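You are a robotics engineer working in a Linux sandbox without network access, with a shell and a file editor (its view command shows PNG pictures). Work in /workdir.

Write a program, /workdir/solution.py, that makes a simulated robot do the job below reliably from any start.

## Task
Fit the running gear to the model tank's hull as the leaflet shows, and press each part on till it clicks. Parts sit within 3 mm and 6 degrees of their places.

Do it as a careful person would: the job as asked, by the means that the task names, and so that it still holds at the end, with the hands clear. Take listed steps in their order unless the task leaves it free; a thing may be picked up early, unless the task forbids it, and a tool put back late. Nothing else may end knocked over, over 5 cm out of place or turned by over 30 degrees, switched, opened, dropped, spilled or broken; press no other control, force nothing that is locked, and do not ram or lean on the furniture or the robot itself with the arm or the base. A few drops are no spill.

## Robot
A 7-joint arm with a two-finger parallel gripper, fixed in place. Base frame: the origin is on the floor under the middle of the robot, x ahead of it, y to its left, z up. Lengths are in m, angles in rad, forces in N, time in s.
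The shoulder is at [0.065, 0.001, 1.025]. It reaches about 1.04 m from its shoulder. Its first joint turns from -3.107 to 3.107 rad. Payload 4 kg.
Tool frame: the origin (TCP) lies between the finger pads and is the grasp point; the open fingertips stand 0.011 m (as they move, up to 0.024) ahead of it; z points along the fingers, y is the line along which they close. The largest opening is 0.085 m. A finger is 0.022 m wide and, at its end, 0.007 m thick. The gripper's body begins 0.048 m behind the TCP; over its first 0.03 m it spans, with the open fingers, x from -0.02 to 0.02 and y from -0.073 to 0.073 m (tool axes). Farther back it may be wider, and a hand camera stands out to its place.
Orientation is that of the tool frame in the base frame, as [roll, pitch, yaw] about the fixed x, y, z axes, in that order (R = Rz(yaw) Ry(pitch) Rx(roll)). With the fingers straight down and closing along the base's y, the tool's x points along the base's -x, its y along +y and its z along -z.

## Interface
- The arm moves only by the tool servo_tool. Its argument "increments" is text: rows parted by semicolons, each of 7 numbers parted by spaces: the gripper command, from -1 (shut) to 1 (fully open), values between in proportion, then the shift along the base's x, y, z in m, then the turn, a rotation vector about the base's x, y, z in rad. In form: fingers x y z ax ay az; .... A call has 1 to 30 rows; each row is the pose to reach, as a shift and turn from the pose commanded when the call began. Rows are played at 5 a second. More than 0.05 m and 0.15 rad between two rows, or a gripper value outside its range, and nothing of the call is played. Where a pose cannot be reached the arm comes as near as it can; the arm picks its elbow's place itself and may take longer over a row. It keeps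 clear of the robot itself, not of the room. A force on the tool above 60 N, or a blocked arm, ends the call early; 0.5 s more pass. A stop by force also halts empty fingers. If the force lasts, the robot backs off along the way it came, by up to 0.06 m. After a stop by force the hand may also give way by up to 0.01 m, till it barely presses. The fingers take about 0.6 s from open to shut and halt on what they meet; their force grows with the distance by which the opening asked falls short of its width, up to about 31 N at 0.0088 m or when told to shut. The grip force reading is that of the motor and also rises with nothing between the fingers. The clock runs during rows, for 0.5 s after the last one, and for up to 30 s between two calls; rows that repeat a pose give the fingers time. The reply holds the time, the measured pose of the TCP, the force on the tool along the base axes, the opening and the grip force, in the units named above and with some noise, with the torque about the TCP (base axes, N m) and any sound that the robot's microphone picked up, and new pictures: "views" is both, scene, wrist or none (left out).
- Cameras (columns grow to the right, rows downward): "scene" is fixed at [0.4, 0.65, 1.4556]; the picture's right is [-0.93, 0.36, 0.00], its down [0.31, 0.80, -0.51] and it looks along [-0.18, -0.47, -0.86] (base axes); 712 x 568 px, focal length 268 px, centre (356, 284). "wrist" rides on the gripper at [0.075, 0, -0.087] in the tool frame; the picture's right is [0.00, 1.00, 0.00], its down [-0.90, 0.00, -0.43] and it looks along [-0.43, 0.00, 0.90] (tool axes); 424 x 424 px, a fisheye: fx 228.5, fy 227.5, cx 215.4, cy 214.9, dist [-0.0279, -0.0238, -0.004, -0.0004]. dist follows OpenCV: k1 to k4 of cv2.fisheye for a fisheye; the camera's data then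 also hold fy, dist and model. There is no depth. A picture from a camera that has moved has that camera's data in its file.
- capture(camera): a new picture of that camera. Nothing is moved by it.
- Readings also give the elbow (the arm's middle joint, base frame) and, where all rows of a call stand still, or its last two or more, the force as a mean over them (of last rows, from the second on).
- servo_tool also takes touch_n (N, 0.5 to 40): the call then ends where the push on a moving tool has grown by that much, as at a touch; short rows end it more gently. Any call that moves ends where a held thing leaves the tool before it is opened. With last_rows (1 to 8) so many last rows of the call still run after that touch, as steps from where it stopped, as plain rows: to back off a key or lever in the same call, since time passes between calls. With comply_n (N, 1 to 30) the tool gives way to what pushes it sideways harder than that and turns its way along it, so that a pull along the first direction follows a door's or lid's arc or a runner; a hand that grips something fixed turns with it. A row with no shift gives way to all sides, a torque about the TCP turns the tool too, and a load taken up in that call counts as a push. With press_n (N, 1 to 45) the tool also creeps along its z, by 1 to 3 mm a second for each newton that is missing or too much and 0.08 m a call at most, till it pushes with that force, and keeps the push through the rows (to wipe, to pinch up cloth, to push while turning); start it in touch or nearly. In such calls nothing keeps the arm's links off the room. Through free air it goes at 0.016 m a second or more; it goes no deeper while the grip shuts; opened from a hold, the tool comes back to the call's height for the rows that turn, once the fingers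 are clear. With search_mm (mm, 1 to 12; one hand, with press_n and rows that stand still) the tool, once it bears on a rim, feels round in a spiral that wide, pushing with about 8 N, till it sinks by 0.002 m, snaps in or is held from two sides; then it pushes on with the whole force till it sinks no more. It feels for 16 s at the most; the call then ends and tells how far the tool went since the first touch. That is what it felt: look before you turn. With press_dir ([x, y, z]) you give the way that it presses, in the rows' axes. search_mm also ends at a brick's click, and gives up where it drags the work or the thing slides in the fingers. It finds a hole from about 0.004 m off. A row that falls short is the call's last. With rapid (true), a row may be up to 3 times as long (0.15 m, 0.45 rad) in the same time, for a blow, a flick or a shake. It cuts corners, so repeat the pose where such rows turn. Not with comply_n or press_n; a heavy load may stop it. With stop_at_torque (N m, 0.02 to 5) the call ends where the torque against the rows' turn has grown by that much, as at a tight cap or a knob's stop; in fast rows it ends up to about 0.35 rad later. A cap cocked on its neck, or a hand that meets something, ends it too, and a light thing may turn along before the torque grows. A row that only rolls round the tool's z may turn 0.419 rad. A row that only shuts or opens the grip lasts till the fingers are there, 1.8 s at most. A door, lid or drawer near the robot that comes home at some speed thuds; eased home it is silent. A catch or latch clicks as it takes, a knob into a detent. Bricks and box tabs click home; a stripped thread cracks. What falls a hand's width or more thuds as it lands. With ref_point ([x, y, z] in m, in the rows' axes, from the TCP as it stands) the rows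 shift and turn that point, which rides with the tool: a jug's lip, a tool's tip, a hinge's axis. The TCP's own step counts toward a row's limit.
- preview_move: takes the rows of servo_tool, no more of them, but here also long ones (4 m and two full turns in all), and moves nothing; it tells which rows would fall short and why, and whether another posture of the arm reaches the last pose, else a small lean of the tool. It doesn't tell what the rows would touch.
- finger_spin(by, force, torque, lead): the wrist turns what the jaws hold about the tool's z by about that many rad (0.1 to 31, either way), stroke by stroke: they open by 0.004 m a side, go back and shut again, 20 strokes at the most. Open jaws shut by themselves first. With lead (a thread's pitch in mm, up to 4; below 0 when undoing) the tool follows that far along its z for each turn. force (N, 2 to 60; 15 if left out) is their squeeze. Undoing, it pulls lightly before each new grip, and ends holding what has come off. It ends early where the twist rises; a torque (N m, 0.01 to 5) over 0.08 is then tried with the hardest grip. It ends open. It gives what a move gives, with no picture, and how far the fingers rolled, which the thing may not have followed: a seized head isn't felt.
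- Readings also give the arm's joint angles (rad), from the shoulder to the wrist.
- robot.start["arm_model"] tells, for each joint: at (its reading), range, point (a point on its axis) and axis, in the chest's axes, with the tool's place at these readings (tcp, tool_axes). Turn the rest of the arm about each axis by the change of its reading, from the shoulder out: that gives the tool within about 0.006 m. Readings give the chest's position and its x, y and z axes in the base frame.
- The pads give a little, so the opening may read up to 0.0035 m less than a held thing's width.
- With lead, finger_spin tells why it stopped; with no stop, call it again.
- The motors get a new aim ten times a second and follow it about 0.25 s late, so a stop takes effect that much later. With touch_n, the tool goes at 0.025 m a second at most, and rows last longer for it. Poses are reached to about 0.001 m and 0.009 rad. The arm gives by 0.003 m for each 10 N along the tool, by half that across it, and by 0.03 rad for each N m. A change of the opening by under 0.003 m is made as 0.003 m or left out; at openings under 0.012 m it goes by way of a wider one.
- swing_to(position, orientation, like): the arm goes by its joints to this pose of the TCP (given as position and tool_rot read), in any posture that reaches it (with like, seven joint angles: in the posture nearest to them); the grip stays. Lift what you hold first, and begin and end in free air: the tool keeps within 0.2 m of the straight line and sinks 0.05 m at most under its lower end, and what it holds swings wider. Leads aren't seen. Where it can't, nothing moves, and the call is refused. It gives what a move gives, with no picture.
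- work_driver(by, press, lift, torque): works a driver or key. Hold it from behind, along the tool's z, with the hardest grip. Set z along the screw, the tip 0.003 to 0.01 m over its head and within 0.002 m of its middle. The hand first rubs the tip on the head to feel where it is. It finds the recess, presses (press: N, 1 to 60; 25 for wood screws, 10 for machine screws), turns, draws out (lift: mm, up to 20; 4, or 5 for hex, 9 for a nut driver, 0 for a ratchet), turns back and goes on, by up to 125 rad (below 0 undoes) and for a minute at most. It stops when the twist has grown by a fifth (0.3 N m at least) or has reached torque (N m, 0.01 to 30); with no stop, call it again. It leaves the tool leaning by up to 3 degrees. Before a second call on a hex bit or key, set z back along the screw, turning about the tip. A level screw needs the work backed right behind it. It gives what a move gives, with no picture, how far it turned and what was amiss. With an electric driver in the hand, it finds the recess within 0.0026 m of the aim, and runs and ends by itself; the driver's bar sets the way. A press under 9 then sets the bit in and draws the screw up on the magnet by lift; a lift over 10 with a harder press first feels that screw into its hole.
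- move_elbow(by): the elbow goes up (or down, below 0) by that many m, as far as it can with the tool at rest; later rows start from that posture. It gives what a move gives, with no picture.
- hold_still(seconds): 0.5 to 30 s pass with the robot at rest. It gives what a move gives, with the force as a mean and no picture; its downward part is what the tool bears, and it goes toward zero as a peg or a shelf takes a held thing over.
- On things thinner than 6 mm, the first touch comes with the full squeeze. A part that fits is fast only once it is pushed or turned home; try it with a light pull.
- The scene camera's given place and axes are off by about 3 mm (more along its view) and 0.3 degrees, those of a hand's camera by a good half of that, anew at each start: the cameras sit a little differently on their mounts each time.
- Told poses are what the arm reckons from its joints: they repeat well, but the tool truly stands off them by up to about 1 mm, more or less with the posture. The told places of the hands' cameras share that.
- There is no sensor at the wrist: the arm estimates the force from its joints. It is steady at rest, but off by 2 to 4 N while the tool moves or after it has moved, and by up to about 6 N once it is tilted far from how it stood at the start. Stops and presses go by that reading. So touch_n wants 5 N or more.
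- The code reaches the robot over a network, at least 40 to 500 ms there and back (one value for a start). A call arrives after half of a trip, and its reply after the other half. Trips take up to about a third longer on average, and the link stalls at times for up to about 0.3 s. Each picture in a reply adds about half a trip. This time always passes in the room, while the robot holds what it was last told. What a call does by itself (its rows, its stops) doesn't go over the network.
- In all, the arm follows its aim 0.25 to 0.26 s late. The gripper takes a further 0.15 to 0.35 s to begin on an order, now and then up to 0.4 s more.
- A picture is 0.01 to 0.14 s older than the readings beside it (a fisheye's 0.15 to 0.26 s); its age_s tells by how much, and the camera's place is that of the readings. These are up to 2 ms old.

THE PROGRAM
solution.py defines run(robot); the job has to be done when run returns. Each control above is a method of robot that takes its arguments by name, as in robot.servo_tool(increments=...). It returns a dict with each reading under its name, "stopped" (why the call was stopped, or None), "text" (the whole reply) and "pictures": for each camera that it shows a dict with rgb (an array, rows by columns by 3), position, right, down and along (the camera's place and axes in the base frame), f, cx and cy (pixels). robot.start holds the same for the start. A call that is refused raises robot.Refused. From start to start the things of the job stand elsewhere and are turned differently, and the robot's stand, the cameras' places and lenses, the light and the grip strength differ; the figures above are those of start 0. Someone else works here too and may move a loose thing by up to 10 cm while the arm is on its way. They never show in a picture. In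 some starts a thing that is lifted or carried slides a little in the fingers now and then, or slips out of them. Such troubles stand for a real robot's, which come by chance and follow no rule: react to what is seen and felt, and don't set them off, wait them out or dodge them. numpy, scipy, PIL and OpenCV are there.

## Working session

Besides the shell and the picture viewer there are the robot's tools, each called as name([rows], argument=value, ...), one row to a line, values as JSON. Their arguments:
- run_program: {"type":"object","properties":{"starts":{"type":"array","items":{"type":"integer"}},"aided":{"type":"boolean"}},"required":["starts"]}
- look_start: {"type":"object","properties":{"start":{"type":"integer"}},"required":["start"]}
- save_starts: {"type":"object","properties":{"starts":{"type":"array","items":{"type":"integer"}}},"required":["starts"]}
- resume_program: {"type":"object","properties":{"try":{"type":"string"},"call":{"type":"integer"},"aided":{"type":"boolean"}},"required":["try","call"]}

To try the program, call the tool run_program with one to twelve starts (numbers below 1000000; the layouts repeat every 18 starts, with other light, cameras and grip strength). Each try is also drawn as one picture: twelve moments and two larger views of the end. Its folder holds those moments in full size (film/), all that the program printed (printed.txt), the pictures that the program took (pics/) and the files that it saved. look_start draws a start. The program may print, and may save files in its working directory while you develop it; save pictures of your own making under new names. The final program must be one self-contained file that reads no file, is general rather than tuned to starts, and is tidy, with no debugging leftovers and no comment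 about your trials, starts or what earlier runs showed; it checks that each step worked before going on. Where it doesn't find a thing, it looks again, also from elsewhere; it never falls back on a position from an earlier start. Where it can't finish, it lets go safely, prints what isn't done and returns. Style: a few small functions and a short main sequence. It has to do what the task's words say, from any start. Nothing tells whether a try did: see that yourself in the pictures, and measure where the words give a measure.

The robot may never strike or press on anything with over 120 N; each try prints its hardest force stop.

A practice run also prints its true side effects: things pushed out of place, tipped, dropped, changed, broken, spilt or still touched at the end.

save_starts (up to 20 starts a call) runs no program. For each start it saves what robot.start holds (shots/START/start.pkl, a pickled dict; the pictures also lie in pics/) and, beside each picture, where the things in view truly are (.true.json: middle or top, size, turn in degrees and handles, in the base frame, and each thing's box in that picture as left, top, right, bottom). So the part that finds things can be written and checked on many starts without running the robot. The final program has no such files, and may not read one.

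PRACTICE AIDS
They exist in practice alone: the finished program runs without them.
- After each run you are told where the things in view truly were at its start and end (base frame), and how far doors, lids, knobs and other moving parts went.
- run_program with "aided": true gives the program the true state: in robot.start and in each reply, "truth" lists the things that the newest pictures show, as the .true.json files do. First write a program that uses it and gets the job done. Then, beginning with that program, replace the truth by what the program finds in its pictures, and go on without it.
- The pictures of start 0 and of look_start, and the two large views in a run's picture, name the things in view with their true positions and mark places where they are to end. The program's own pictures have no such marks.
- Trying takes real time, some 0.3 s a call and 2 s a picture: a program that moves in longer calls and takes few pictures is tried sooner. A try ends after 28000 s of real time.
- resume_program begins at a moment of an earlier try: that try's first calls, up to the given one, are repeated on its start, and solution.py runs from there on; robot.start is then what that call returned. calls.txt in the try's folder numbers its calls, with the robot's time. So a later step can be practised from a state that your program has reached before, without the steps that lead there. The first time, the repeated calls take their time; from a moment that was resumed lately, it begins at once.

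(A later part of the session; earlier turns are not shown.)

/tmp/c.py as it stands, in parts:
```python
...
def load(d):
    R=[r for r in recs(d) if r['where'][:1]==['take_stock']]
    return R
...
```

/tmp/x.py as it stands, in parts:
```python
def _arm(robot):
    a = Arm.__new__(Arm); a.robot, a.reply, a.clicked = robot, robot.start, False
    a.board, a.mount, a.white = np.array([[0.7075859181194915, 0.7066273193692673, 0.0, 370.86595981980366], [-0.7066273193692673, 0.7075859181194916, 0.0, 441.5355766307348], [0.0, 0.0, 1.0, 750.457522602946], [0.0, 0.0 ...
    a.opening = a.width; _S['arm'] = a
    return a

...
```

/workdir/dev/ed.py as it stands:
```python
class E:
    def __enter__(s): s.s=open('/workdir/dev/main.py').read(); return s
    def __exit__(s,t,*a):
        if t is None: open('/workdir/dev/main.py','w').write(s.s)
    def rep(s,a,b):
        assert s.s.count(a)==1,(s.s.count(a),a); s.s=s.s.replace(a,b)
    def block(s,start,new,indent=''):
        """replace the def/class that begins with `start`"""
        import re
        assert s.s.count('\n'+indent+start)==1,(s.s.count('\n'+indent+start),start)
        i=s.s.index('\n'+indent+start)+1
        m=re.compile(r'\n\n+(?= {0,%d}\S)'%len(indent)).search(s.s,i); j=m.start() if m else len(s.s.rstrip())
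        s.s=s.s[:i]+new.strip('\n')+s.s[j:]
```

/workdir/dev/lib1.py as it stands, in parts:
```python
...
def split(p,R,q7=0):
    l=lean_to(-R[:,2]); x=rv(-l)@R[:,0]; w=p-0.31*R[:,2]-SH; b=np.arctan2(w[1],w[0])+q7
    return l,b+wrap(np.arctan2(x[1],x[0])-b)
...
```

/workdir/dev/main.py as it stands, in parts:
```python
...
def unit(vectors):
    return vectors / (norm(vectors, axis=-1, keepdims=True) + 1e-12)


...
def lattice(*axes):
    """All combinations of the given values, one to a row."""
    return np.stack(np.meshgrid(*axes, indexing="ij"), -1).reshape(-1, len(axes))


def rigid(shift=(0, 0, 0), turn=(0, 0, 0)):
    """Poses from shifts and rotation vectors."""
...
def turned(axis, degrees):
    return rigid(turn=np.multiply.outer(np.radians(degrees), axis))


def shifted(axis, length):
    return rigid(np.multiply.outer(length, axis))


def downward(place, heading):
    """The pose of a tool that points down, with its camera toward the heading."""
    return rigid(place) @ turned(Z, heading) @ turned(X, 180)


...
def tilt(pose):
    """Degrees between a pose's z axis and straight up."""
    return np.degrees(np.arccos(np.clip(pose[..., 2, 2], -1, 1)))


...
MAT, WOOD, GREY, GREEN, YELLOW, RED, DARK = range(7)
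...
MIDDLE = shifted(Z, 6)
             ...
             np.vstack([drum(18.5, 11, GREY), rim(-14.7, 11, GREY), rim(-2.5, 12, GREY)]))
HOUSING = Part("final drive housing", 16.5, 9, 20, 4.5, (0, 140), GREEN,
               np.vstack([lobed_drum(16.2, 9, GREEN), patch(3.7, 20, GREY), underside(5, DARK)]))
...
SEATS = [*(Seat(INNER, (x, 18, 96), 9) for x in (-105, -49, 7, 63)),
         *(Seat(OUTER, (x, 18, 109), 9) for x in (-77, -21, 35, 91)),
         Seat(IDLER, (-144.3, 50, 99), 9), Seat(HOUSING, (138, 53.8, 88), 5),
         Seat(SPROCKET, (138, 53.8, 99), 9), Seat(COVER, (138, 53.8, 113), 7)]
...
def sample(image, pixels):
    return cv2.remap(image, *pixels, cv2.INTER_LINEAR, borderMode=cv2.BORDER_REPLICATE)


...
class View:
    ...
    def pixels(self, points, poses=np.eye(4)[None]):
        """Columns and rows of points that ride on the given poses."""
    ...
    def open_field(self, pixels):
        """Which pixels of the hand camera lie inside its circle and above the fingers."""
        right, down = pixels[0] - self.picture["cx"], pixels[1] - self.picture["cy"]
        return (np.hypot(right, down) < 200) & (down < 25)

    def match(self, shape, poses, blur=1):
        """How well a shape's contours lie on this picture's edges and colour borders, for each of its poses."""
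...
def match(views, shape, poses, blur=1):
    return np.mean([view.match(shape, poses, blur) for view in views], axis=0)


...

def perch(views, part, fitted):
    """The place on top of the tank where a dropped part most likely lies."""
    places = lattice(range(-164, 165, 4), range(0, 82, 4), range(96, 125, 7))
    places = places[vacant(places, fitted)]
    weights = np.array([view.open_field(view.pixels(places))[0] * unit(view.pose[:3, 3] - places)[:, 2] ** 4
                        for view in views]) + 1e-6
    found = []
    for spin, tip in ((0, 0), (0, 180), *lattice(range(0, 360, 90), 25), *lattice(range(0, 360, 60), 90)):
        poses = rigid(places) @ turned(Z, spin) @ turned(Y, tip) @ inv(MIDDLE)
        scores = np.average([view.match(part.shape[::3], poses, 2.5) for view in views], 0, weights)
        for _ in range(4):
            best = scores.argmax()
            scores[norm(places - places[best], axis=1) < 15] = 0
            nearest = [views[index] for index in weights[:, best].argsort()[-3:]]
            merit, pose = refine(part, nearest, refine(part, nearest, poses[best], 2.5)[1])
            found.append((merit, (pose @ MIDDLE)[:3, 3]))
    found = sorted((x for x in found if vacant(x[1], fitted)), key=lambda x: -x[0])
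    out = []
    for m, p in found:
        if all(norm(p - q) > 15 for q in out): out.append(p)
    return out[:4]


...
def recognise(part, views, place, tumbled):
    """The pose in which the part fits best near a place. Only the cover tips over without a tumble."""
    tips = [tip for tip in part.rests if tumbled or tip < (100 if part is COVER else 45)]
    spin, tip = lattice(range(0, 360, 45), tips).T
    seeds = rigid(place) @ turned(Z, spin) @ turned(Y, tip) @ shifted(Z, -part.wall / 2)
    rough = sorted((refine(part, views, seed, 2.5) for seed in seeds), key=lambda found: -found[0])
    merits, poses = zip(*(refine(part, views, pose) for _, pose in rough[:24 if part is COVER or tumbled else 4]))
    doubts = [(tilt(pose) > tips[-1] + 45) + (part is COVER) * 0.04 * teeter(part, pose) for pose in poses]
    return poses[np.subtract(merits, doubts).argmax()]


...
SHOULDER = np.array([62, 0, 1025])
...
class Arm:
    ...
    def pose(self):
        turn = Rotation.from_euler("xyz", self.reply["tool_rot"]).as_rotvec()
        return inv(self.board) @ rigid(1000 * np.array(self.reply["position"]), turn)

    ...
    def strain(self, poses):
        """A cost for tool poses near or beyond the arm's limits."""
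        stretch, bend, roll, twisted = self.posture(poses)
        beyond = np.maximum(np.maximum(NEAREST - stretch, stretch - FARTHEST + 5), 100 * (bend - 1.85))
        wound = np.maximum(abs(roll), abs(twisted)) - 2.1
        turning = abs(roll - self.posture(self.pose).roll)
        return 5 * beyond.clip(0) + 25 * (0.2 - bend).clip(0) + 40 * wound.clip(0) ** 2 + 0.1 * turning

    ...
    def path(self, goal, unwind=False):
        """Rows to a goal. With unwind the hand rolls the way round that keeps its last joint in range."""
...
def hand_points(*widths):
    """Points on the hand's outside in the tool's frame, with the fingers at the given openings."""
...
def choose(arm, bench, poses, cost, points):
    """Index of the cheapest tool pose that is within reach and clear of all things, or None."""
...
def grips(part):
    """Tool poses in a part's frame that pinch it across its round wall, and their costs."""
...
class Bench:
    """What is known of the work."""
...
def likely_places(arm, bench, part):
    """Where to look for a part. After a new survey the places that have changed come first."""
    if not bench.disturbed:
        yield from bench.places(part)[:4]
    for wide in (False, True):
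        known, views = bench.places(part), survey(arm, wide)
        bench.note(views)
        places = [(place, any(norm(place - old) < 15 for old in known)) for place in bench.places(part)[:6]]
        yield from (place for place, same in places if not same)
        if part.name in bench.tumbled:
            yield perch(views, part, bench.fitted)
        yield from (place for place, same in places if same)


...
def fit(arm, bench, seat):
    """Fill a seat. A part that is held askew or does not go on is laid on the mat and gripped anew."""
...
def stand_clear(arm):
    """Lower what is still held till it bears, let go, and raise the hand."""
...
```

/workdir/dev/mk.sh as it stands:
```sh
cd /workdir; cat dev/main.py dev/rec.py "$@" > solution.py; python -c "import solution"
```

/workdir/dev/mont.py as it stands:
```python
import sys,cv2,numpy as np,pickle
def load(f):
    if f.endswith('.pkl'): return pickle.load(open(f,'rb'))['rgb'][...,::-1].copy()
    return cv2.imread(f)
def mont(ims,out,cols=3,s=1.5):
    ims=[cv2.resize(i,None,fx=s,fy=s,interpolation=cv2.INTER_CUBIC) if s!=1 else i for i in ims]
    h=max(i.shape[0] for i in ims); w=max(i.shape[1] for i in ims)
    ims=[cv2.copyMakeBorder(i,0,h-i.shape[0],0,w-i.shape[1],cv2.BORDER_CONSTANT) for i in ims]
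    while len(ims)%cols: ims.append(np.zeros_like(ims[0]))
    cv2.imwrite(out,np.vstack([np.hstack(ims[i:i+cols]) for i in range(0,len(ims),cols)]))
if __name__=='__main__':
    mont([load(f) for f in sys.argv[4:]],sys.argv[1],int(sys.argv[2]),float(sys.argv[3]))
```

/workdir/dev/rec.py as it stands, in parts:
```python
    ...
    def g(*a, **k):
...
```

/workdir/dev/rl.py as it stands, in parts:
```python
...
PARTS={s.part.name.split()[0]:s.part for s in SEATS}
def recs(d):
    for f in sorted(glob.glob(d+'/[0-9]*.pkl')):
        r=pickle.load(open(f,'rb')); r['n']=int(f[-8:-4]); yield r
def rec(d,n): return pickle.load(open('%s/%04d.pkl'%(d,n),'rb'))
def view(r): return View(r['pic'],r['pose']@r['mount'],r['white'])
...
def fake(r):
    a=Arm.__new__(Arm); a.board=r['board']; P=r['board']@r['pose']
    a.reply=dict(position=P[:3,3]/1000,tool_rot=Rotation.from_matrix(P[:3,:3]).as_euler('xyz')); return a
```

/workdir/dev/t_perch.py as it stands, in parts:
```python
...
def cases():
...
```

```bash
cd /workdir && cat > /tmp/b.py <<'EOF'
from t_perch import *
def work(case):
    d,V,k,c,t=case; part=SEATS[k].part; views=[view(rec(d,n)) for n in V]
    places = lattice(range(-165, 166, 3), range(0, 82, 3), range(88, 120, 6))
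    weights = [view.open_field(view.pixels(places))[0] * unit(view.pose[:3, 3] - places)[:, 2] ** 4 + 1e-6 for view in views]
    S=[np.average([view.match(part.shape[::2], rigid(places), b) for view in views], 0, weights) for b in (2,3.5)]
    core=lattice((-5,0,5),(-5,0,5),(4,9))
    col=np.average([sample(view.colours[part.colour],view.pixels(core,rigid(places))).mean(1) for view in views],0,weights)
    return case,places,S,col
if __name__=='__main__':
    from multiprocessing import Pool
    if not os.path.exists('/tmp/pp.pk'):
        with Pool(2) as p: pickle.dump(p.map(work,cases()),open('/tmp/pp.pk','wb'))
    R=pickle.load(open('/tmp/pp.pk','rb'))
    for b in (0,1):
      for lam in (0,.1,.2,.4):
        for mode in (0,1):
            out=[]; top1=0
            for (d,V,k,c,t),places,S,col in R:
                s=S[b]+lam*col
                for seat in SEATS[:k]:
                    o=places-seat.place
                    s=np.where((norm(o,axis=1)<=10) if mode==0 else (norm(o[:,:2],axis=1)<seat.part.radius-4)&(o[:,2]<9),0,s)
                rank=9
                for i in range(4):
                    j=s.argmax()
                    if norm(places[j]+(0,0,6)-c)<14: rank=i; break
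                    s=np.where(norm(places-places[j],axis=1)<25,0,s)
                if rank: out.append('%s%d'%(SEATS[k].part.name[:2],rank))
            print(b,lam,mode,len(out),*out)
EOF
time dev/py /tmp/b.py
```

```text
0 0 0 9 ou1 ou2 ou1 ou3 ou1 in1 sp9 ou1 fi9
0 0 1 9 ou1 ou2 ou1 ou3 ou1 in1 sp9 ou1 fi9
0 0.1 0 8 ou1 ou2 ou1 ou3 ou1 in1 sp9 fi3
0 0.1 1 8 ou1 ou2 ou1 ou3 ou1 in1 sp9 fi2
0 0.2 0 8 ou1 ou2 ou1 ou3 ou1 in1 sp9 fi9
0 0.2 1 8 ou1 ou2 ou1 ou3 ou1 in1 sp9 fi9
0 0.4 0 7 ou1 ou2 ou1 ou3 ou1 in1 sp9
0 0.4 1 7 ou1 ou2 ou1 ou3 ou1 in1 sp9
1 0 0 9 ou1 ou2 ou1 ou3 ou1 in1 ou1 sp9 fi9
1 0 1 9 ou1 ou2 ou1 ou3 ou1 in1 ou1 sp9 fi9
1 0.1 0 9 ou1 ou2 ou1 ou3 ou1 in1 ou1 sp9 fi9
1 0.1 1 9 ou1 ou2 ou1 ou3 ou1 in1 ou1 sp9 fi2
1 0.2 0 9 ou1 ou3 ou1 ou2 ou1 in1 ou1 sp9 fi9
1 0.2 1 9 ou1 ou3 ou1 ou2 ou1 in1 ou1 sp9 fi9
1 0.4 0 10 ou1 ou3 ou1 ou2 ou1 in1 ou1 sp9 ou9 fi1
1 0.4 1 10 ou1 ou3 ou1 ou2 ou1 in1 ou1 sp9 ou9 fi1
real	1m51.553s
user	3m7.589s
sys	0m14.529s
```

```bash
cd /workdir && cp dev/main_v8.py dev/main.py && cat > /tmp/e.py <<'EOF'
from ed import E
with E() as e:
    e.block('def perch(','''
def perches(views, part, fitted):
    """The places on top of the tank where a dropped part most likely lies, apart from the filled seats."""
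    places, core = lattice(range(-165, 166, 3), range(0, 82, 3), range(88, 120, 6)), lattice(*2 * [(-5, 0, 5)], (4, 9))
    for seat in fitted:
        places = places[norm(places - seat.place, axis=1) > 10]
    weights = [view.open_field(view.pixels(places))[0] * unit(view.pose[:3, 3] - places)[:, 2] ** 4 + 1e-6
               for view in views]
    outlines = [view.match(part.shape[::2], rigid(places), 2) for view in views]
    shares = [sample(view.colours[part.colour], view.pixels(core, rigid(places))).mean(1) for view in views]
    scores = np.average(outlines, 0, weights) + 0.4 * np.average(shares, 0, weights)
    for _ in range(4):
        place = places[scores.argmax()]
        scores[norm(places - place, axis=1) < 25] = 0
        yield place + Z * part.wall / 2
''')
    e.rep("yield perch(views, part, bench.fitted)","yield from perches(views, part, bench.fitted)")
    e.rep('''    spin, tip = lattice(range(0, 360, 45), tips).T
    seeds = rigid(place) @ turned(Z, spin) @ turned(Y, tip) @ shifted(Z, -part.wall / 2)
''','''    spin, tip, roll = lattice(range(0, 360, 45), tips, (0, 120, 240) if tumbled and part is HOUSING else 0).T
    seeds = rigid(place) @ turned(Z, spin) @ turned(Y, tip) @ turned(Z, roll) @ shifted(Z, -part.wall / 2)
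''')
    e.rep("4.5, (0, 140), GREEN","4.5, (0, 90, 140), GREEN")
EOF
dev/py /tmp/e.py; sed -i "/^_trace('perch'/d" dev/rec.py; cat > /tmp/a.py <<'EOF'
from t_tumble import *
def w(case):
    d,V,k,c,t,yaw=case; part=PARTS[k]; views=[view(rec(d,n)) for n in V]
    P=recognise(part,views,np.r_[c[:2]+(2,-1),8],True); mid=P@rigid((-5.3,0,10))
    return 't%d>%d e%.0f s%.2f'%(t,tilt(P),norm(mid[:3,3]-c),match(views,part.shape,P[None])[0])
if __name__=='__main__':
    with Pool(2) as p: print(*p.map(w,[c for c in cases() if c[2]=='final']),sep='; ')
EOF
time dev/py /tmp/a.py; cat dev/state.py; grep -n "left the tool" runs/022_start92/calls.txt | cut -c1-200;  sed -n 219,224p runs/022_start92/calls.txt | cut -c1-200
```

```text
t141>140 e0 s0.60; t90>94 e1 s0.63; t141>141 e1 s0.60; t90>88 e1 s0.64; t90>91 e1 s0.62; t0>0 e0 s0.69; t0>0 e1 s0.55; t0>0 e2 s0.52; t0>0 e1 s0.72; t0>0 e1 s0.64; t141>140 e1 s0.62; t90>91 e1 s0.66; t141>140 e1 s0.64; t90>88 e0 s0.65; t0>0 e1 s0.72; t25>23 e2 s0.70; t0>0 e1 s0.69; t0>0 e0 s0.69; t0>0 e0 s0.68; t0>0 e1 s0.64; t0>0 e1 s0.68; t0>0 e1 s0.69; t0>0 e1 s0.67; t0>0 e1 s0.74; t0>0 e1 s0.74; t141>142 e1 s0.60; t90>88 e1 s0.63; t0>0 e1 s0.68
import sys,pickle
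r=pickle.load(open('/workdir/runs/%s/%04d.pkl'%(sys.argv[1],int(sys.argv[2])),'rb'))
print('''
def _arm(robot):
    a = Arm.__new__(Arm); a.robot, a.reply, a.clicked = robot, robot.start, False
    a.board, a.mount, a.white = np.array(%r), np.array(%r), np.array(%r)
    a.opening = a.width; _S['arm'] = a
    return a
'''%(r['board'].tolist(),r['mount'].tolist(),r['white'].tolist()))
219 397.1 s servo_tool
220 402.9 s servo_tool
221 404.1 s servo_tool
222 410.0 s servo_tool
223 411.0 s servo_tool
224 412.7 s servo_tool
real	1m39.631s
user	2m53.028s
sys	0m0.445s
```

```bash
cd /workdir && python dev/state.py 022_start92 215 > /tmp/x.py && cat > dev/x_resume.py <<'EOF'

def _run(robot):
    arm, bench = _arm(robot), Bench()
    bench.fitted, bench.disturbed = SEATS[:_K], True
    bench.tumbled.add(SEATS[_K].part.name)
    try:
        for seat in SEATS[_K:_END]:
            fit(arm, bench, seat)
            bench.fitted.append(seat)
    except Trouble as trouble:
        print("Stopped", trouble)
    stand_clear(arm)
EOF
echo "_K, _END = 9, 12" >> /tmp/x.py; sh dev/mk.sh /tmp/x.py dev/x_resume.py
```

```text
(no output)
```

resume_program(try="022_start92", call=221, aided=true)

```text
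start 92: the program ran to its end; ended at 590 s after 97 calls; force stops 0; side effects: none; picture: runs/023_start92/film.png
truly, at the start (base frame, m): inner road wheel middle [0.693, 0.22, 0.763], turned -90.0 degrees; outer road wheel middle [0.758, -0.216, 0.759], turned 13.0 degrees; inner road wheel middle [0.701, 0.296, 0.763], turned -90.0 degrees; outer road wheel middle [0.7, -0.324, 0.761], turned 93.0 degrees; inner road wheel middle [0.613, 0.22, 0.763], turned -90.0 degrees; outer road wheel middle [0.761, -0.3, 0.759], turned 89.0 degrees; inner road wheel middle [0.621, 0.296, 0.763], turned -90.0 degrees; outer road wheel middle [0.621, -0.296, 0.766], turned -90.0 degrees; idler wheel middle [0.551, 0.079, 0.757], turned -80.0 degrees; final drive housing middle [0.535, 0.283, 0.761], turned 98.0 degrees; drive sprocket middle [0.473, -0.203, 0.757], turned -114.0 degrees; sprocket hub cover middle [0.527, -0.293, 0.757], turned -2.0 degrees; tank hull middle [0.671, 0.0, 0.809], turned -90.0 degrees; tank project board middle [0.625, 0.0, 0.752], turned -90.0 degrees
truly, at the end (base frame, m): inner road wheel middle [0.643, 0.049, 0.852], turned -100.0 degrees; outer road wheel middle [0.643, 0.077, 0.868], turned -51.0 degrees; inner road wheel middle [0.643, 0.105, 0.852], turned -89.0 degrees; outer road wheel middle [0.643, -0.035, 0.868], turned 48.0 degrees; inner road wheel middle [0.643, -0.007, 0.852], turned -80.0 degrees; outer road wheel middle [0.643, 0.021, 0.868], turned -169.0 degrees; inner road wheel middle [0.643, -0.063, 0.852], turned -90.0 degrees; outer road wheel middle [0.643, -0.091, 0.868], turned -80.0 degrees; idler wheel middle [0.675, 0.144, 0.856], turned -36.0 degrees; drive sprocket middle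 [0.679, -0.138, 0.86], turned -179.0 degrees; sprocket hub cover middle [0.679, -0.138, 0.87], turned 8.0 degrees; tank hull middle [0.671, 0.0, 0.809], turned -90.0 degrees; tank project board middle [0.625, 0.0, 0.752], turned -90.0 degrees; tank leaflet middle [0.977, 0.079, 0.873], turned -74.0 degrees
truly, parts that move: brown carton left wall turns from 90 (shut) to 0 (open) degrees: 2 at the start, 2 to 2 on the way, 2 at the end; brown carton left bottom flap turns from 90 (shut) to 0 (open) degrees: 0 at the start, 0 to 0 on the way, 0 at the end; brown carton left top flap turns from 90 (shut) to 0 (open) degrees: 0 at the start, 0 to 0 on the way, 0 at the end
clock 589.5 calls 97
```

```bash
cd /workdir && cp dev/main.py dev/main_v9.py; cat > /tmp/a.py <<'EOF'
import glob,re,collections,numpy as np
np.set_printoptions(suppress=True,precision=1,linewidth=200)
num=lambda s:np.array([float(x) for x in s.split()])
R=collections.defaultdict(list)
for d in sorted(glob.glob('/workdir/runs/01[57]_*')+glob.glob('/workdir/runs/022_*')):
    k=0; S=False; T=False
    for l in open(d+'/log.txt'):
        if l.startswith('fit '): k+=1; S=T=False
        m=re.match(r'choose \S+ \[(.*?)\]',l)
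        if m: goal=num(m[1])
        if 'search_mm' in l: S=True
        if 'snap' in l and l.startswith('   #'):
            p=num(re.search(r'\[(.*?)\]',l)[1]); w=float(re.search(r' w[\d.-]+/(\S+)',l)[1])
            R[k].append([*(p-goal),S,w<8])
for k in sorted(R):
    a=np.array(R[k]); g=a[a[:,4]==0]; s=a[a[:,3]==1]; print(k,len(a),'mean',g[:,:3].mean(0),'sd',g[:,:3].std(0),'top',int(a[:,4].sum()),'search',len(s),s[:,:2].mean(0) if len(s) else '')
EOF
python /tmp/a.py
```

```text
0 35 mean [-0.7  0.1 -2.3] sd [0.4 0.3 1.3] top 0 search 4 [-0.9 -0.2]
1 35 mean [-0.7  0.2 -2.4] sd [0.4 0.2 1.5] top 1 search 4 [-0.9  0.1]
2 35 mean [-0.6  0.2 -2.1] sd [0.4 0.2 1.2] top 4 search 5 [-1.3 -0. ]
3 35 mean [-0.5  0.2 -2.3] sd [0.3 0.2 1.4] top 2 search 2 [-0.9 -0.4]
4 35 mean [-0.1  0.3 -1.4] sd [0.3 0.2 1.2] top 3 search 0 
5 35 mean [-0.3  0.3 -1.5] sd [0.5 0.2 1.5] top 0 search 1 [1.1 0.4]
6 35 mean [-0.3  0.3 -1.6] sd [0.4 0.2 1.3] top 2 search 3 [-1.2 -0. ]
7 35 mean [-0.   0.3 -1.4] sd [0.4 0.3 1.7] top 1 search 4 [-0.5 -0.3]
8 35 mean [-0.2  0.3 -2.3] sd [0.5 0.2 2.3] top 3 search 0 
9 34 mean [ 0.2  0.4 -0.2] sd [0.4 0.7 0.5] top 4 search 1 [ 0.4 -3.3]
10 34 mean [ 0.   0.5 -1. ] sd [0.5 0.7 1.7] top 0 search 2 [ 0.2 -2. ]
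11 34 mean [-0.1  0.5 -0.7] sd [0.5 0.8 2.1] top 0 search 2 [ 0.2 -2.4]
```

```bash
cd /workdir && cat > /tmp/a.py <<'EOF'
from rl import *
for d in sorted(glob.glob('runs/022_*')):
    last=None; out=[]
    for r in recs(d):
        if r['n']<19: continue
        for t in r.get('truth') or []:
            if t['name']=='tank hull':
                c=(*(np.array(t['centre'][:2])*1000).round().astype(int).tolist(),t['yaw'])
                if c!=last: out.append('#%d %s'%(r['n'],c)); last=c
    print(d[9:],*out[:6])
EOF
dev/py /tmp/a.py; grep -E "search_mm|snap|^choose|^recognise|^pick|^take|^hull" runs/022_start84/log.txt | tail -24 | sed 's/  */ /g; s/; the commanded.*got//; s/stopped.*sides//' | cut -c1-150; grep -E "^take|^hull" runs/022_start84/log.txt
```

```text
start84 #20 (521, 0, -90.0)
start85 #21 (368, 439, -45.0) #88 (369, 439, -45.0)
start86 #20 (262, 474, -45.0) #64 (262, 475, -45.0)
start87 #20 (404, 474, -45.0) #107 (404, 475, -45.0)
start88 #20 (571, 0, -90.0)
start89 #20 (368, 368, -45.0) #105 (369, 368, -45.0) #169 (369, 369, -45.0)
start90 #20 (439, 439, -45.0) #287 (440, 439, -45.0)
start91 #20 (333, 404, -45.0)
start92 #20 (671, 0, -90.0)
start93 #20 (368, 368, -45.0) #90 (369, 368, -45.0) #154 (369, 369, -45.0)
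start94 #20 (368, 368, -45.0) #83 (369, 368, -45.0) #217 (369, 369, -45.0)
start95 #20 (368, 368, -45.0) #65 (368, 369, -45.0) #86 (369, 369, -45.0)
pick (1.8) hold [-0.2 0. 24.8] t0>-177 h80
choose (0.0) [ 91.1 18. 133.8] t0>177 h-0 cost 0.0 strain 0.0 overlap 0.0
 #209 424s servo [ 90.7 17.8 135. ] t1>-134 h-0 w43.9/24 f[0. 1.7 0.9] press_n press_dir search_mm ; the commanded pose is now the measured one [-0.00
 #210 426s servo [ 90.6 17.6 132.6] t1>-125 h-0 w43.9/24 f[-5.4 2.5 20.6] press_n press_dir snap q [ 0.5 0.9 -1.1]
recognise (1.0) idler wheel [-115.5 -136.5 6.1] t1>-90 h-0 s0.64 TRUE [-114.7 -137.1 5.4] t0 yaw118
choose (0.1) [-115.5 -136.9 25.7] t1>-90 h-0 cost 0.0 strain 0.0 overlap 0.0
pick (1.5) hold [ 0.1 0. 25.9] t0>54 h-0
choose (0.0) [-144.3 49.9 124.9] t0>-54 h-0 cost 0.0 strain 0.0 overlap 0.0
 #231 466s servo [-144.7 49.5 121.8] t1>-27 h-0 w37.0/24 f[-5.2 1.7 19.2] press_n press_dir snap q [ 0.4 0.9 -1.6]
recognise (0.5) final drive housing [-250.1 -117. 10. ] t0>-88 h-143 s0.70 TRUE [-249.7 -116.9 9.4] t0 yaw-143
choose (0.0) [-254.3 -120.1 28.4] t0>-88 h27 cost 0.1 strain 0.1 overlap 0.0
pick (0.9) hold [-1. 0. 28.1] t0>146 h170
choose (0.0) [137.2 54.1 116.1] t0>24 h170 cost 0.5 strain 0.4 overlap 1.2
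 #252 505s servo [136.7 54.5 116.5] t0>-52 h170 w32.7/24 f[-3.8 1.7 20.8] press_n press_dir snap q [-0.2 0.9 1.6]
recognise (1.1) drive sprocket [237.5 -82.8 10.3] t1>165 h-90 s0.54 TRUE [237.4 -83.8 9.4] t0 yaw87
choose (0.1) [237.3 -82.7 24.6] t1>165 h170 cost 0.0 strain 0.0 overlap 0.0
pick (1.6) hold [ 0.1 0. 24.6] t0>101 h-100
choose (0.0) [138.1 53.9 123.6] t0>79 h-180 cost 0.0 strain 0.0 overlap 0.0
 #273 544s servo [138.6 54.5 123.6] t0>142 h-179 w44.6/24 f[-4.3 2.4 22.2] press_n press_dir snap q [-0.2 0.9 1.7]
recognise (2.0) sprocket hub cover [203.9 15.5 6. ] t0>-165 h-176 s0.68 TRUE [204.5 14.3 5.4] t0 yaw-120
choose (0.1) [205.9 12.4 27.7] t9>-57 h124 cost 2.8 strain 0.1 overlap 0.0
pick (2.5) hold [-0.5 0. 27.1] t9>-180 h-60
choose (0.0) [141.8 53.8 139.8] t9>-0 h-180 cost 0.0 strain 0.1 overlap 0.0
 #294 582s servo [141.8 54.3 137.4] t9>-4 h-180 w19.5/24 f[-3.8 0.6 21.4] press_n press_dir snap q [-0.3 1. 1.9]
hull_offset (0.1) [0. 0. 0.] t0>0 h0
take_stock (5.1) [475.3   0.5 751.6] t0>0 h-90 mount [ 74.5  -0.  -86.3]
```

```bash
cd /workdir && cat dev/picks.py | head -30; cat > dev/t_cross.py <<'EOF'
from rl import *
import json,sys
from multiprocessing import Pool
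num=lambda s:np.array([float(x) for x in s.split()])
def layouts():
    L={}
    for d in sorted(glob.glob('runs/01[57]_*')+glob.glob('runs/022_*')):
        lay=int(d.split('start')[1])%18; txt=open(d+'/log.txt').read()
        if 'TROUBLE' in txt and lay in L: continue
        P=[]; first=True
        for l in txt.split('\n'):
            if l.startswith('fit '): first=True
            m=re.match(r'recognise \S+ (\w+).*?\[(.*?)\] t(\d+)>(-?\d+) h(-?\d+)',l)
            if m and first:
                first=False; part=PARTS[m[1]]; t,a,h=map(float,m.groups()[2:])
                pose=rigid(num(m[2]))@turned(Z,a)@turned(Y,t)@turned(Z,h-a)@rigid((5.3*(part is HOUSING),0,-part.height/2))
                P.append((m[1],pose))
        if len(P)==12: L[lay]=(pickle.load(open(sorted(glob.glob(d+'/[0-9]*.pkl'))[12],'rb')),P)
    return L
def work(job):
    r,P,i=job; arm=fake(r); b=Bench(); b.fitted=SEATS[:i]; k,pose=P[i]; part=PARTS[k]
    b.loose=[(PARTS[q],(p@MIDDLE)[:3,3]) for q,p in P[i+1:]]
    options,cost=grips(part)
    best=choose(arm,b,pose@options,cost,hand_points(2*part.radius,2*part.radius+11))
    if best is None: return None
    return cost[best],arm.strain(pose@options[best]),180-tilt(options[best])
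if __name__=='__main__':
    L=layouts(); print(len(L)); boards={}
    for lay,(r,P) in L.items(): boards.setdefault((tuple((r['board'][:2,3]/10).round()),round(r['board'][0,0],1)),dict(board=r['board'],pose=downward((0,-60,165),0)))
    print(len(boards),[ (inv(r['board'])@np.r_[SHOULDER,1])[:2].round() for r in boards.values()])
    jobs=[(r,P,i) for r in boards.values() for lay,(_,P) in L.items() for i in range(4,12)]
    with Pool(2) as p: R=p.map(work,jobs,8)
    print(len(jobs),'none',sum(x is None for x in R),'strain>8',sum(x is not None and x[1]>8 for x in R),'regrip',sum(x is not None and x[2]>14 for x in R))
    for (r,P,i),x in zip(jobs,R):
        if x is None or x[1]>8 or x[0]>25: print((inv(r['board'])@np.r_[SHOULDER,1])[:2].round(),P[i][0],P[i][1][:3,3].round(),'t%.0f'%tilt(P[i][1]),x and np.round(x))
EOF
time dev/py dev/t_cross.py
```

```text
from rl import *
def picks(pat,keys=None):
    """(dir, part, inspect records, close record)"""
    for d in sorted(glob.glob(pat)):
        if d.endswith('008_start6'): continue
        ins=[]
        for r in recs(d):
            w=r['where']
            if w and w[-1]=='inspect': ins=(ins+[r])[-3:]
            elif w and w[-1].startswith('pick:') and r['width']>2*PARTS[w[-1][5:]].radius+5:
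                k=w[-1][5:]
                if keys is None or k in keys: yield d,PARTS[k],ins,r
def mid(p,P): return (P@rigid((-5.3*(p is HOUSING),0,p.height/2)))[:3,3]
18
14 [array([  -0., -562.]), array([  44., -430.]), array([  -0., -363.]), array([ 143., -531.]), array([  56., -431.]), array([  -0., -413.]), array([  94., -531.]), array([  44., -531.]), array([  94., -431.]), array([ 193., -431.]), array([  44., -480.]), array([ 100., -363.]), array([  93., -481.]), array([  -0., -463.])]
2016 none 0 strain>8 6 regrip 213
[  -0. -363.] drive [ 72. -57.   1.] t2 [4. 9. 6.]
[  -0. -363.] drive [-43. -48.   1.] t2 [4. 9. 9.]
[  -0. -363.] final [  3. -59.   0.] t1 [10. 16.  9.]
[  -0. -363.] sprocket [-43. -49.   0.] t1 [ 6. 11.  9.]
[  -0. -413.] drive [ 72. -57.   1.] t2 [4. 9. 6.]
[ 100. -363.] drive [ 72. -57.   1.] t2 [3. 8. 9.]
real	1m24.962s
user	2m30.852s
sys	0m17.298s
```

```bash
cd /workdir && wc -l dev/main.py && awk 'length>120' dev/main.py; cmp dev/main.py dev/main_v9.py; python -m pyflakes dev/main.py 2>&1 | head; sed -n 1,330p dev/main.py
```

```text
1000 dev/main.py
python3.13: No module named pyflakes
"""Fit the running gear to the model tank's hull.

Lengths are in mm and poses are 4 x 4 matrices. Most poses are in the board's frame: origin in the middle of
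the mat, x along the hull toward the sprocket, y away from the robot, z up. A part's frame has its origin at
the mouth of its bore and z along the bore.
"""
from collections import namedtuple
from contextlib import suppress
from functools import partial

import cv2
import numpy as np
from numpy.linalg import inv, norm
from scipy import ndimage
from scipy.spatial.transform import Rotation


class Trouble(Exception):
    """A step did not work."""


class Shortfall(Trouble):
    """The hand did not get where it was sent."""


class Slip(Trouble):
    """A held part has left the fingers."""


# ---------------------------------------------------------------- geometry

X, Y, Z = np.eye(3)


def dot(first, second):
    return np.einsum("...i,...i", first, second)


def unit(vectors):
    return vectors / (norm(vectors, axis=-1, keepdims=True) + 1e-12)


def wrap(angle):
    return (angle + np.pi) % (2 * np.pi) - np.pi


def lattice(*axes):
    """All combinations of the given values, one to a row."""
    return np.stack(np.meshgrid(*axes, indexing="ij"), -1).reshape(-1, len(axes))


def rigid(shift=(0, 0, 0), turn=(0, 0, 0)):
    """Poses from shifts and rotation vectors."""
    shift, turn = np.broadcast_arrays(shift, turn)
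    pose = np.zeros((shift.size // 3, 4, 4))
    pose[:, :3, :3] = Rotation.from_rotvec(np.array(turn, float).reshape(-1, 3)).as_matrix()
    pose[:, :3, 3], pose[:, 3, 3] = shift.reshape(-1, 3), 1
    return pose.reshape(shift.shape[:-1] + (4, 4))


def turned(axis, degrees):
    return rigid(turn=np.multiply.outer(np.radians(degrees), axis))


def shifted(axis, length):
    return rigid(np.multiply.outer(length, axis))


def downward(place, heading):
    """The pose of a tool that points down, with its camera toward the heading."""
    return rigid(place) @ turned(Z, heading) @ turned(X, 180)


def righted(tool):
    return downward(tool[:3, 3], np.degrees(np.arctan2(tool[1, 0], tool[0, 0])))


def apply(pose, points):
    return points @ np.swapaxes(pose[..., :3, :3], -1, -2) + pose[..., None, :3, 3]


def tilt(pose):
    """Degrees between a pose's z axis and straight up."""
    return np.degrees(np.arccos(np.clip(pose[..., 2, 2], -1, 1)))


def maximise(score, spread, rounds, count=60):
    """The parameters with the best score, by an evolution strategy that starts at zero."""
    random = np.random.default_rng(0)
    mean, cover = np.zeros(len(spread)), np.eye(len(spread))
    for _ in range(rounds):
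        steps = random.standard_normal((count // 2, len(spread))) @ np.linalg.cholesky(cover).T
        steps = np.vstack([0 * mean, steps, -steps])
        best = steps[np.argsort(-score((mean + steps) * spread))[:count // 6]]
        mean, cover = mean + best.mean(0), 0.4 * cover + 0.6 * best.T @ best / len(best)
    return mean * spread


# A block is an upright obstacle: middle x and y, half length and breadth, rounding, top, lean toward y.

def post(place, radius, top):
    return place[0], place[1], 0, 0, radius, top, 0


def beside(points, block):
    """Level distance from a block's wall, negative inside it."""
    x, y, length, breadth, rounding, _, lean = map(float, block)
    along = np.abs(points[..., 0] - x) - length
    across = np.abs(points[..., 1] - y - lean * points[..., 2]) - breadth
    outside = np.sqrt(np.maximum(along, 0) ** 2 + np.maximum(across, 0) ** 2)
    return outside + np.minimum(np.maximum(along, across), 0) - rounding


# ---------------------------------------------------------------- the kit

# Colours as log(red / green) and log(green / blue) after white balance; DARK goes by brightness instead.
MAT, WOOD, GREY, GREEN, YELLOW, RED, DARK = range(7)
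HUES = np.float32([(-.2, -.27), (.19, .24), (.035, -.055), (-.01, .2), (.21, .42), (.62, .1)])

# A shape is a list of contour points: place, tangent, normals of the two faces that meet there, colour, sort.
CREASE, SMOOTH, PAINT = range(3)


def contour(points, outward, colour, slopes=(0, 90), sort=CREASE):
    faces = [outward * np.cos(slope) + Z * np.sin(slope) for slope in np.radians(slopes)]
    return np.hstack([points, np.cross(Z, outward), *faces, np.tile((colour, sort), (len(points), 1))])


def polygon(corners, height, colour, count):
    starts = np.insert(np.array(corners, float), 2, height, axis=1)
    sides = np.roll(starts, -1, axis=0) - starts
    points = starts[:, None] + sides[:, None] * (np.arange(count)[:, None] + 0.5) / count
    return contour(points.reshape(-1, 3), np.repeat(unit(np.cross(sides, Z)), count, axis=0), colour)


def rim(radius, height, colour, slopes=(0, 90), sort=CREASE):
    """A round contour; a negative radius makes it the edge of a hole."""
    outward = turned(Z, np.linspace(0, 360, int(10 + 2 * abs(radius)), endpoint=False))[:, :3, 0]
    return contour(outward * radius + Z * height, outward, colour, slopes, sort)


def patch(radius, height, colour):
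    return rim(radius, height, colour, (90, 90), PAINT)


def underside(radius, colour):
    return patch(radius, 0, colour) * np.r_[np.tile((1, -1, -1), 4), 1, 1]


def drum(radius, height, colour):
    return np.vstack([rim(radius, 0, colour, (-90, 0)), rim(radius, height, colour)])


def lobed_drum(radius, height, colour):
    body, lobe = drum(radius, height, colour), drum(7.3, height, colour)
    lobe[:, :3] += 20 * LOBE
    return np.vstack([body[body[:, :3] @ LOBE < 15], lobe[lobe[:, :3] @ LOBE > 15]])


def domed_drum(radius, height, colour):
    flanks = [rim(radius, share * height, colour, (0, 0), SMOOTH) for share in (0.25, 0.5, 0.75)]
    for flank in flanks:
        flank[:, 3:6], flank[:, 9:12] = Z, np.roll(flank[:, 6:9], 1, axis=0)
    dome = [rim(share * radius, height + rise, colour, slopes, SMOOTH)
            for share, rise, slopes in ((1, 0, (0, 50)), (0.72, 2.3, (50, 75)), (0.3, 3.3, (75, 90)))]
    return np.vstack([rim(radius, 0, colour, (-90, 0)), *flanks, *dome])


# wall: height of the round wall that is gripped; bare: how much of its foot the fingertips leave free;
# rests: about how many degrees from upright it can be seen to lie.
Part = namedtuple("Part", "name radius wall height bare rests colour shape")
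Seat = namedtuple("Seat", "part place pin")

MIDDLE = shifted(Z, 6)
LOBE = turned(Z, 168)[:3, 0]
INNER = Part("inner road wheel", 21.8, 11, 11, 1.5, (0, 20, 90), RED,
             np.vstack([drum(21.8, 11.5, DARK), patch(19.6, 11, RED), patch(3.1, 12, DARK)]))
OUTER = Part("outer road wheel", 21.8, 11, 16, 2, (0, 20, 90, 170), YELLOW,
             np.vstack([drum(21.8, 11.5, DARK), patch(19.2, 11, YELLOW), underside(19.2, YELLOW),
                        underside(2.4, DARK), underside(2.6, DARK)]))
IDLER = Part("idler wheel", 18.5, 11, 12, 2, (0, 20, 90), GREY,
             np.vstack([drum(18.5, 11, GREY), rim(-14.7, 11, GREY), rim(-2.5, 12, GREY)]))
HOUSING = Part("final drive housing", 16.5, 9, 20, 4.5, (0, 90, 140), GREEN,
               np.vstack([lobed_drum(16.2, 9, GREEN), patch(3.7, 20, GREY), underside(5, DARK)]))
SPROCKET = Part("drive sprocket", 22.5, 11, 20, 1.5, (0, 20, 90, 160), GREY,
                np.vstack([drum(20.7, 11.5, GREY), patch(2.4, 20, GREY), patch(2.6, 20, GREY),
                           underside(3.9, DARK), underside(4.1, DARK)]))
COVER = Part("sprocket hub cover", 10, 8.5, 12, 2, (0, 90, 180), YELLOW, domed_drum(9.7, 8.7, YELLOW))

# Inner and idler wheels look alike from both sides, but click only one way round.
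TWO_FACED = {INNER.name, IDLER.name}
OVER = shifted(Z, 11) @ turned(X, 180)

SEATS = [*(Seat(INNER, (x, 18, 96), 9) for x in (-105, -49, 7, 63)),
         *(Seat(OUTER, (x, 18, 109), 9) for x in (-77, -21, 35, 91)),
         Seat(IDLER, (-144.3, 50, 99), 9), Seat(HOUSING, (138, 53.8, 88), 5),
         Seat(SPROCKET, (138, 53.8, 99), 9), Seat(COVER, (138, 53.8, 113), 7)]

MAT_EDGE = polygon([(-330, -140), (330, -140), (330, 140), (-330, 140)], 0, MAT, 30)
HULL_EDGE = polygon([(-161, 77), (-161, 42), (-143, 20), (120, 20), (161, 46), (156, 77)], 88, YELLOW, 15)[:-15]
RULING = np.vstack([lattice(np.arange(-320, 321, 10), np.arange(-128.5, 130, 3.1), 0),
                    lattice(np.arange(-318.5, 320, 3.1), np.arange(-130, 131, 10), 0)])
STANDS = [(48, -82), *((side * x, y) for side in (-1, 1)
                       for x, y in ((220, -12), (220, 68), (296, -4), (296, 76), (130, -82)))]
GROUND = [(0, 0, 900, 900, 0, -11, 0), (0, 0, 330, 140, 0, 0, 0), (0, 46, 120, 58, 0, 6, 0),
          (-38, -82, 9, 9, 0, 7, 0), *(post(place, 6.8, 7) for place in STANDS)]
FIXTURE = [*GROUND, *(post(place, 3, 16) for place in STANDS), post((-38, -82), 7, 13),
           (0, 49, 161, 29, 0, 88, 0), (0, 77, 161, 2, 0, 91, 0), (0, 46, 100, 52, 0, 70, 0),
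           *(post(place, 5, place[2] + pin) for _, place, pin in SEATS[:9])]
TANK = (0, 44, 160, 44, 8, 124, 0)
ALOFT = 60


# ---------------------------------------------------------------- seeing

def sample(image, pixels):
    return cv2.remap(image, *pixels, cv2.INTER_LINEAR, borderMode=cv2.BORDER_REPLICATE)


def camera_pose(picture):
    pose = rigid(1000 * np.array(picture["position"]))
    pose[:3, :3] = np.transpose([picture[axis] for axis in ("right", "down", "along")])
    return pose


class View:
    """A picture with its camera's pose, as log brightness (tone) and as shares of the kit's colours."""

    def __init__(self, picture, pose, white=0):
        self.picture, self.pose = picture, pose
        smooth = cv2.GaussianBlur(np.asarray(picture["rgb"], np.float32), (0, 0), 0.6)
        self.tone = np.log(smooth + 4) - np.float32(white)
        distance = np.square(np.diff(self.tone, axis=2)[:, :, None] + HUES).sum(3)
        near = np.exp((distance.min(2, keepdims=True) - distance) / 0.012)
        dark = np.clip(-0.4 - self.tone.max(2), 0, 0.6) / 0.6
        self.colours = np.dstack([near / near.sum(2, keepdims=True), dark]).transpose(2, 0, 1).copy()

    def pixels(self, points, poses=np.eye(4)[None]):
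        """Columns and rows of points that ride on the given poses."""
        lens = self.picture
        x, y, z = np.moveaxis(apply(np.float32(inv(self.pose) @ poses), np.float32(points)), -1, 0)
        if lens.get("model") == "fisheye":
            off = np.sqrt(x * x + y * y) + 1e-6
            angle = np.minimum(np.arctan2(off, z), 1.3)
            scale = angle * np.polyval(np.float32([*lens["dist"][::-1], 1]), angle * angle) / off
        else:
            scale = 1 / np.maximum(z, 1e-3)
        return (np.float32(x * scale * lens["f"] + lens["cx"]),
                np.float32(y * scale * lens.get("fy", lens["f"]) + lens["cy"]))

    def open_field(self, pixels):
        """Which pixels of the hand camera lie inside its circle and above the fingers."""
        right, down = pixels[0] - self.picture["cx"], pixels[1] - self.picture["cy"]
        return (np.hypot(right, down) < 200) & (down < 25)

    def match(self, shape, poses, blur=1):
        """How well a shape's contours lie on this picture's edges and colour borders, for each of its poses."""
        shape = np.float32(shape)
        points, tangent, first, second = np.hsplit(shape[:, :12], 4)
        colour, sort = shape[:, 12:].T
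        ray = np.float32(inv(poses) @ self.pose)[:, None, :3, 3] - points
        length = np.sqrt(dot(ray, ray))
        facing = dot(ray, first) / length, dot(ray, second) / length
        border = (facing[0] * facing[1] < 0) | (sort == PAINT)
        across = np.cross(tangent, ray)
        stretch = np.sqrt(dot(across, across)) / length + 1e-6
        weight = stretch * np.where(sort == SMOOTH, border, np.clip(5 * np.maximum(*facing), 0, 1))
        outward = np.where(sort == PAINT, 1, np.sign(dot(across, first + second)))
        across *= (outward / stretch * np.resize((0.8, 1.2, 2), len(shape)) * blur / self.picture["f"])[..., None]
        inside, outside = self.pixels(points - across, poses), self.pixels(points + across, poses)
        step = sample(self.tone, inside) - sample(self.tone, outside)
        score = 1 - 0.7 / (np.sqrt(dot(step, step)) + 0.7)
        for each in np.unique(colour).astype(int):
            share = self.colours[each]
            score += 0.4 * (border & (colour == each)) * (sample(share, inside) - sample(share, outside))
        return dot(score, weight) / (weight.sum(1) + 1e-6)


def match(views, shape, poses, blur=1):
    return np.mean([view.match(shape, poses, blur) for view in views], axis=0)


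def level(change):
    """Poses from a shift and a turn about z."""
    return rigid(change[..., :3], change[..., 3:4] * Z)


def spot_mat(picture):
    """The blue mat's rough pose in the base frame, or None if the picture does not show it."""
    view = View(picture, camera_pose(picture))
    blue = view.tone[..., 2] - view.tone[..., 0]
    step = MAT_EDGE[:, 6:9] * np.resize((3, 10, 25), (len(MAT_EDGE), 1))

    def contrast(boards):
        inside, outside = (sample(blue, view.pixels(MAT_EDGE[:, :3] + side * step, boards)) for side in (-1, 1))
        return np.clip(inside - outside, -0.5, 0.5).mean(1)

    places = lattice(np.arange(-800, 801, 25), np.arange(-800, 801, 25), BENCH_HEIGHT)
    boards = rigid(places[abs(norm(places[:, :2], axis=1) - 550) < 250]) @ turned(Z, np.arange(0, 180, 6))[:, None]
    board = boards.reshape(-1, 4, 4)[np.argmax([contrast(row) for row in boards])]
    board = board @ level(maximise(lambda change: contrast(board @ level(change)), (12, 12, 8, 0.04), 25))
    if board[:2, 1] @ board[:2, 3] < 0:
        board = board @ turned(Z, 180)
    return board if contrast(board[None])[0] > 0.23 else None


def white_level(view):
    """The tone midway between the mat's and the table's."""
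    strips = (lattice(np.arange(-200, 201, 4), y, z) for y, z in (((-110, 120), 0), ((-165, 160), -11)))
    return np.mean([np.median(sample(view.tone, view.pixels(strip))[0], axis=0) for strip in strips], axis=0)


def ruling_match(view):
    """A function that tells how well the mat's ruled lines lie on this picture's, for poses of the board."""
    light = view.tone.mean(2)
    ridges = np.clip(light - cv2.GaussianBlur(light, (0, 0), 1.5), -0.1, 0.1)
    ridges *= ndimage.minimum_filter(view.colours[MAT] > 0.6, 7)
    lines = RULING[(sample(ridges, view.pixels(RULING))[0] != 0) & (norm(RULING - view.pose[:3, 3], axis=1) < 340)]
    return lambda boards: sample(ridges, view.pixels(lines, boards)).mean(1) if len(lines) else 0


def calibrate(views, mount):
    """The board's offset and the camera's true pose on the tool, from views of the board and the open fingers.

    The outlines of the mat and the hull tell which ruled line is which; the ruled lines then give the fine fit.
    """
    edges, rulings = np.vstack([MAT_EDGE, HULL_EDGE]), [ruling_match(view) for view in views]

    def mounted(change):
        return mount @ rigid(change[..., 4:7], change[..., 7:])
```

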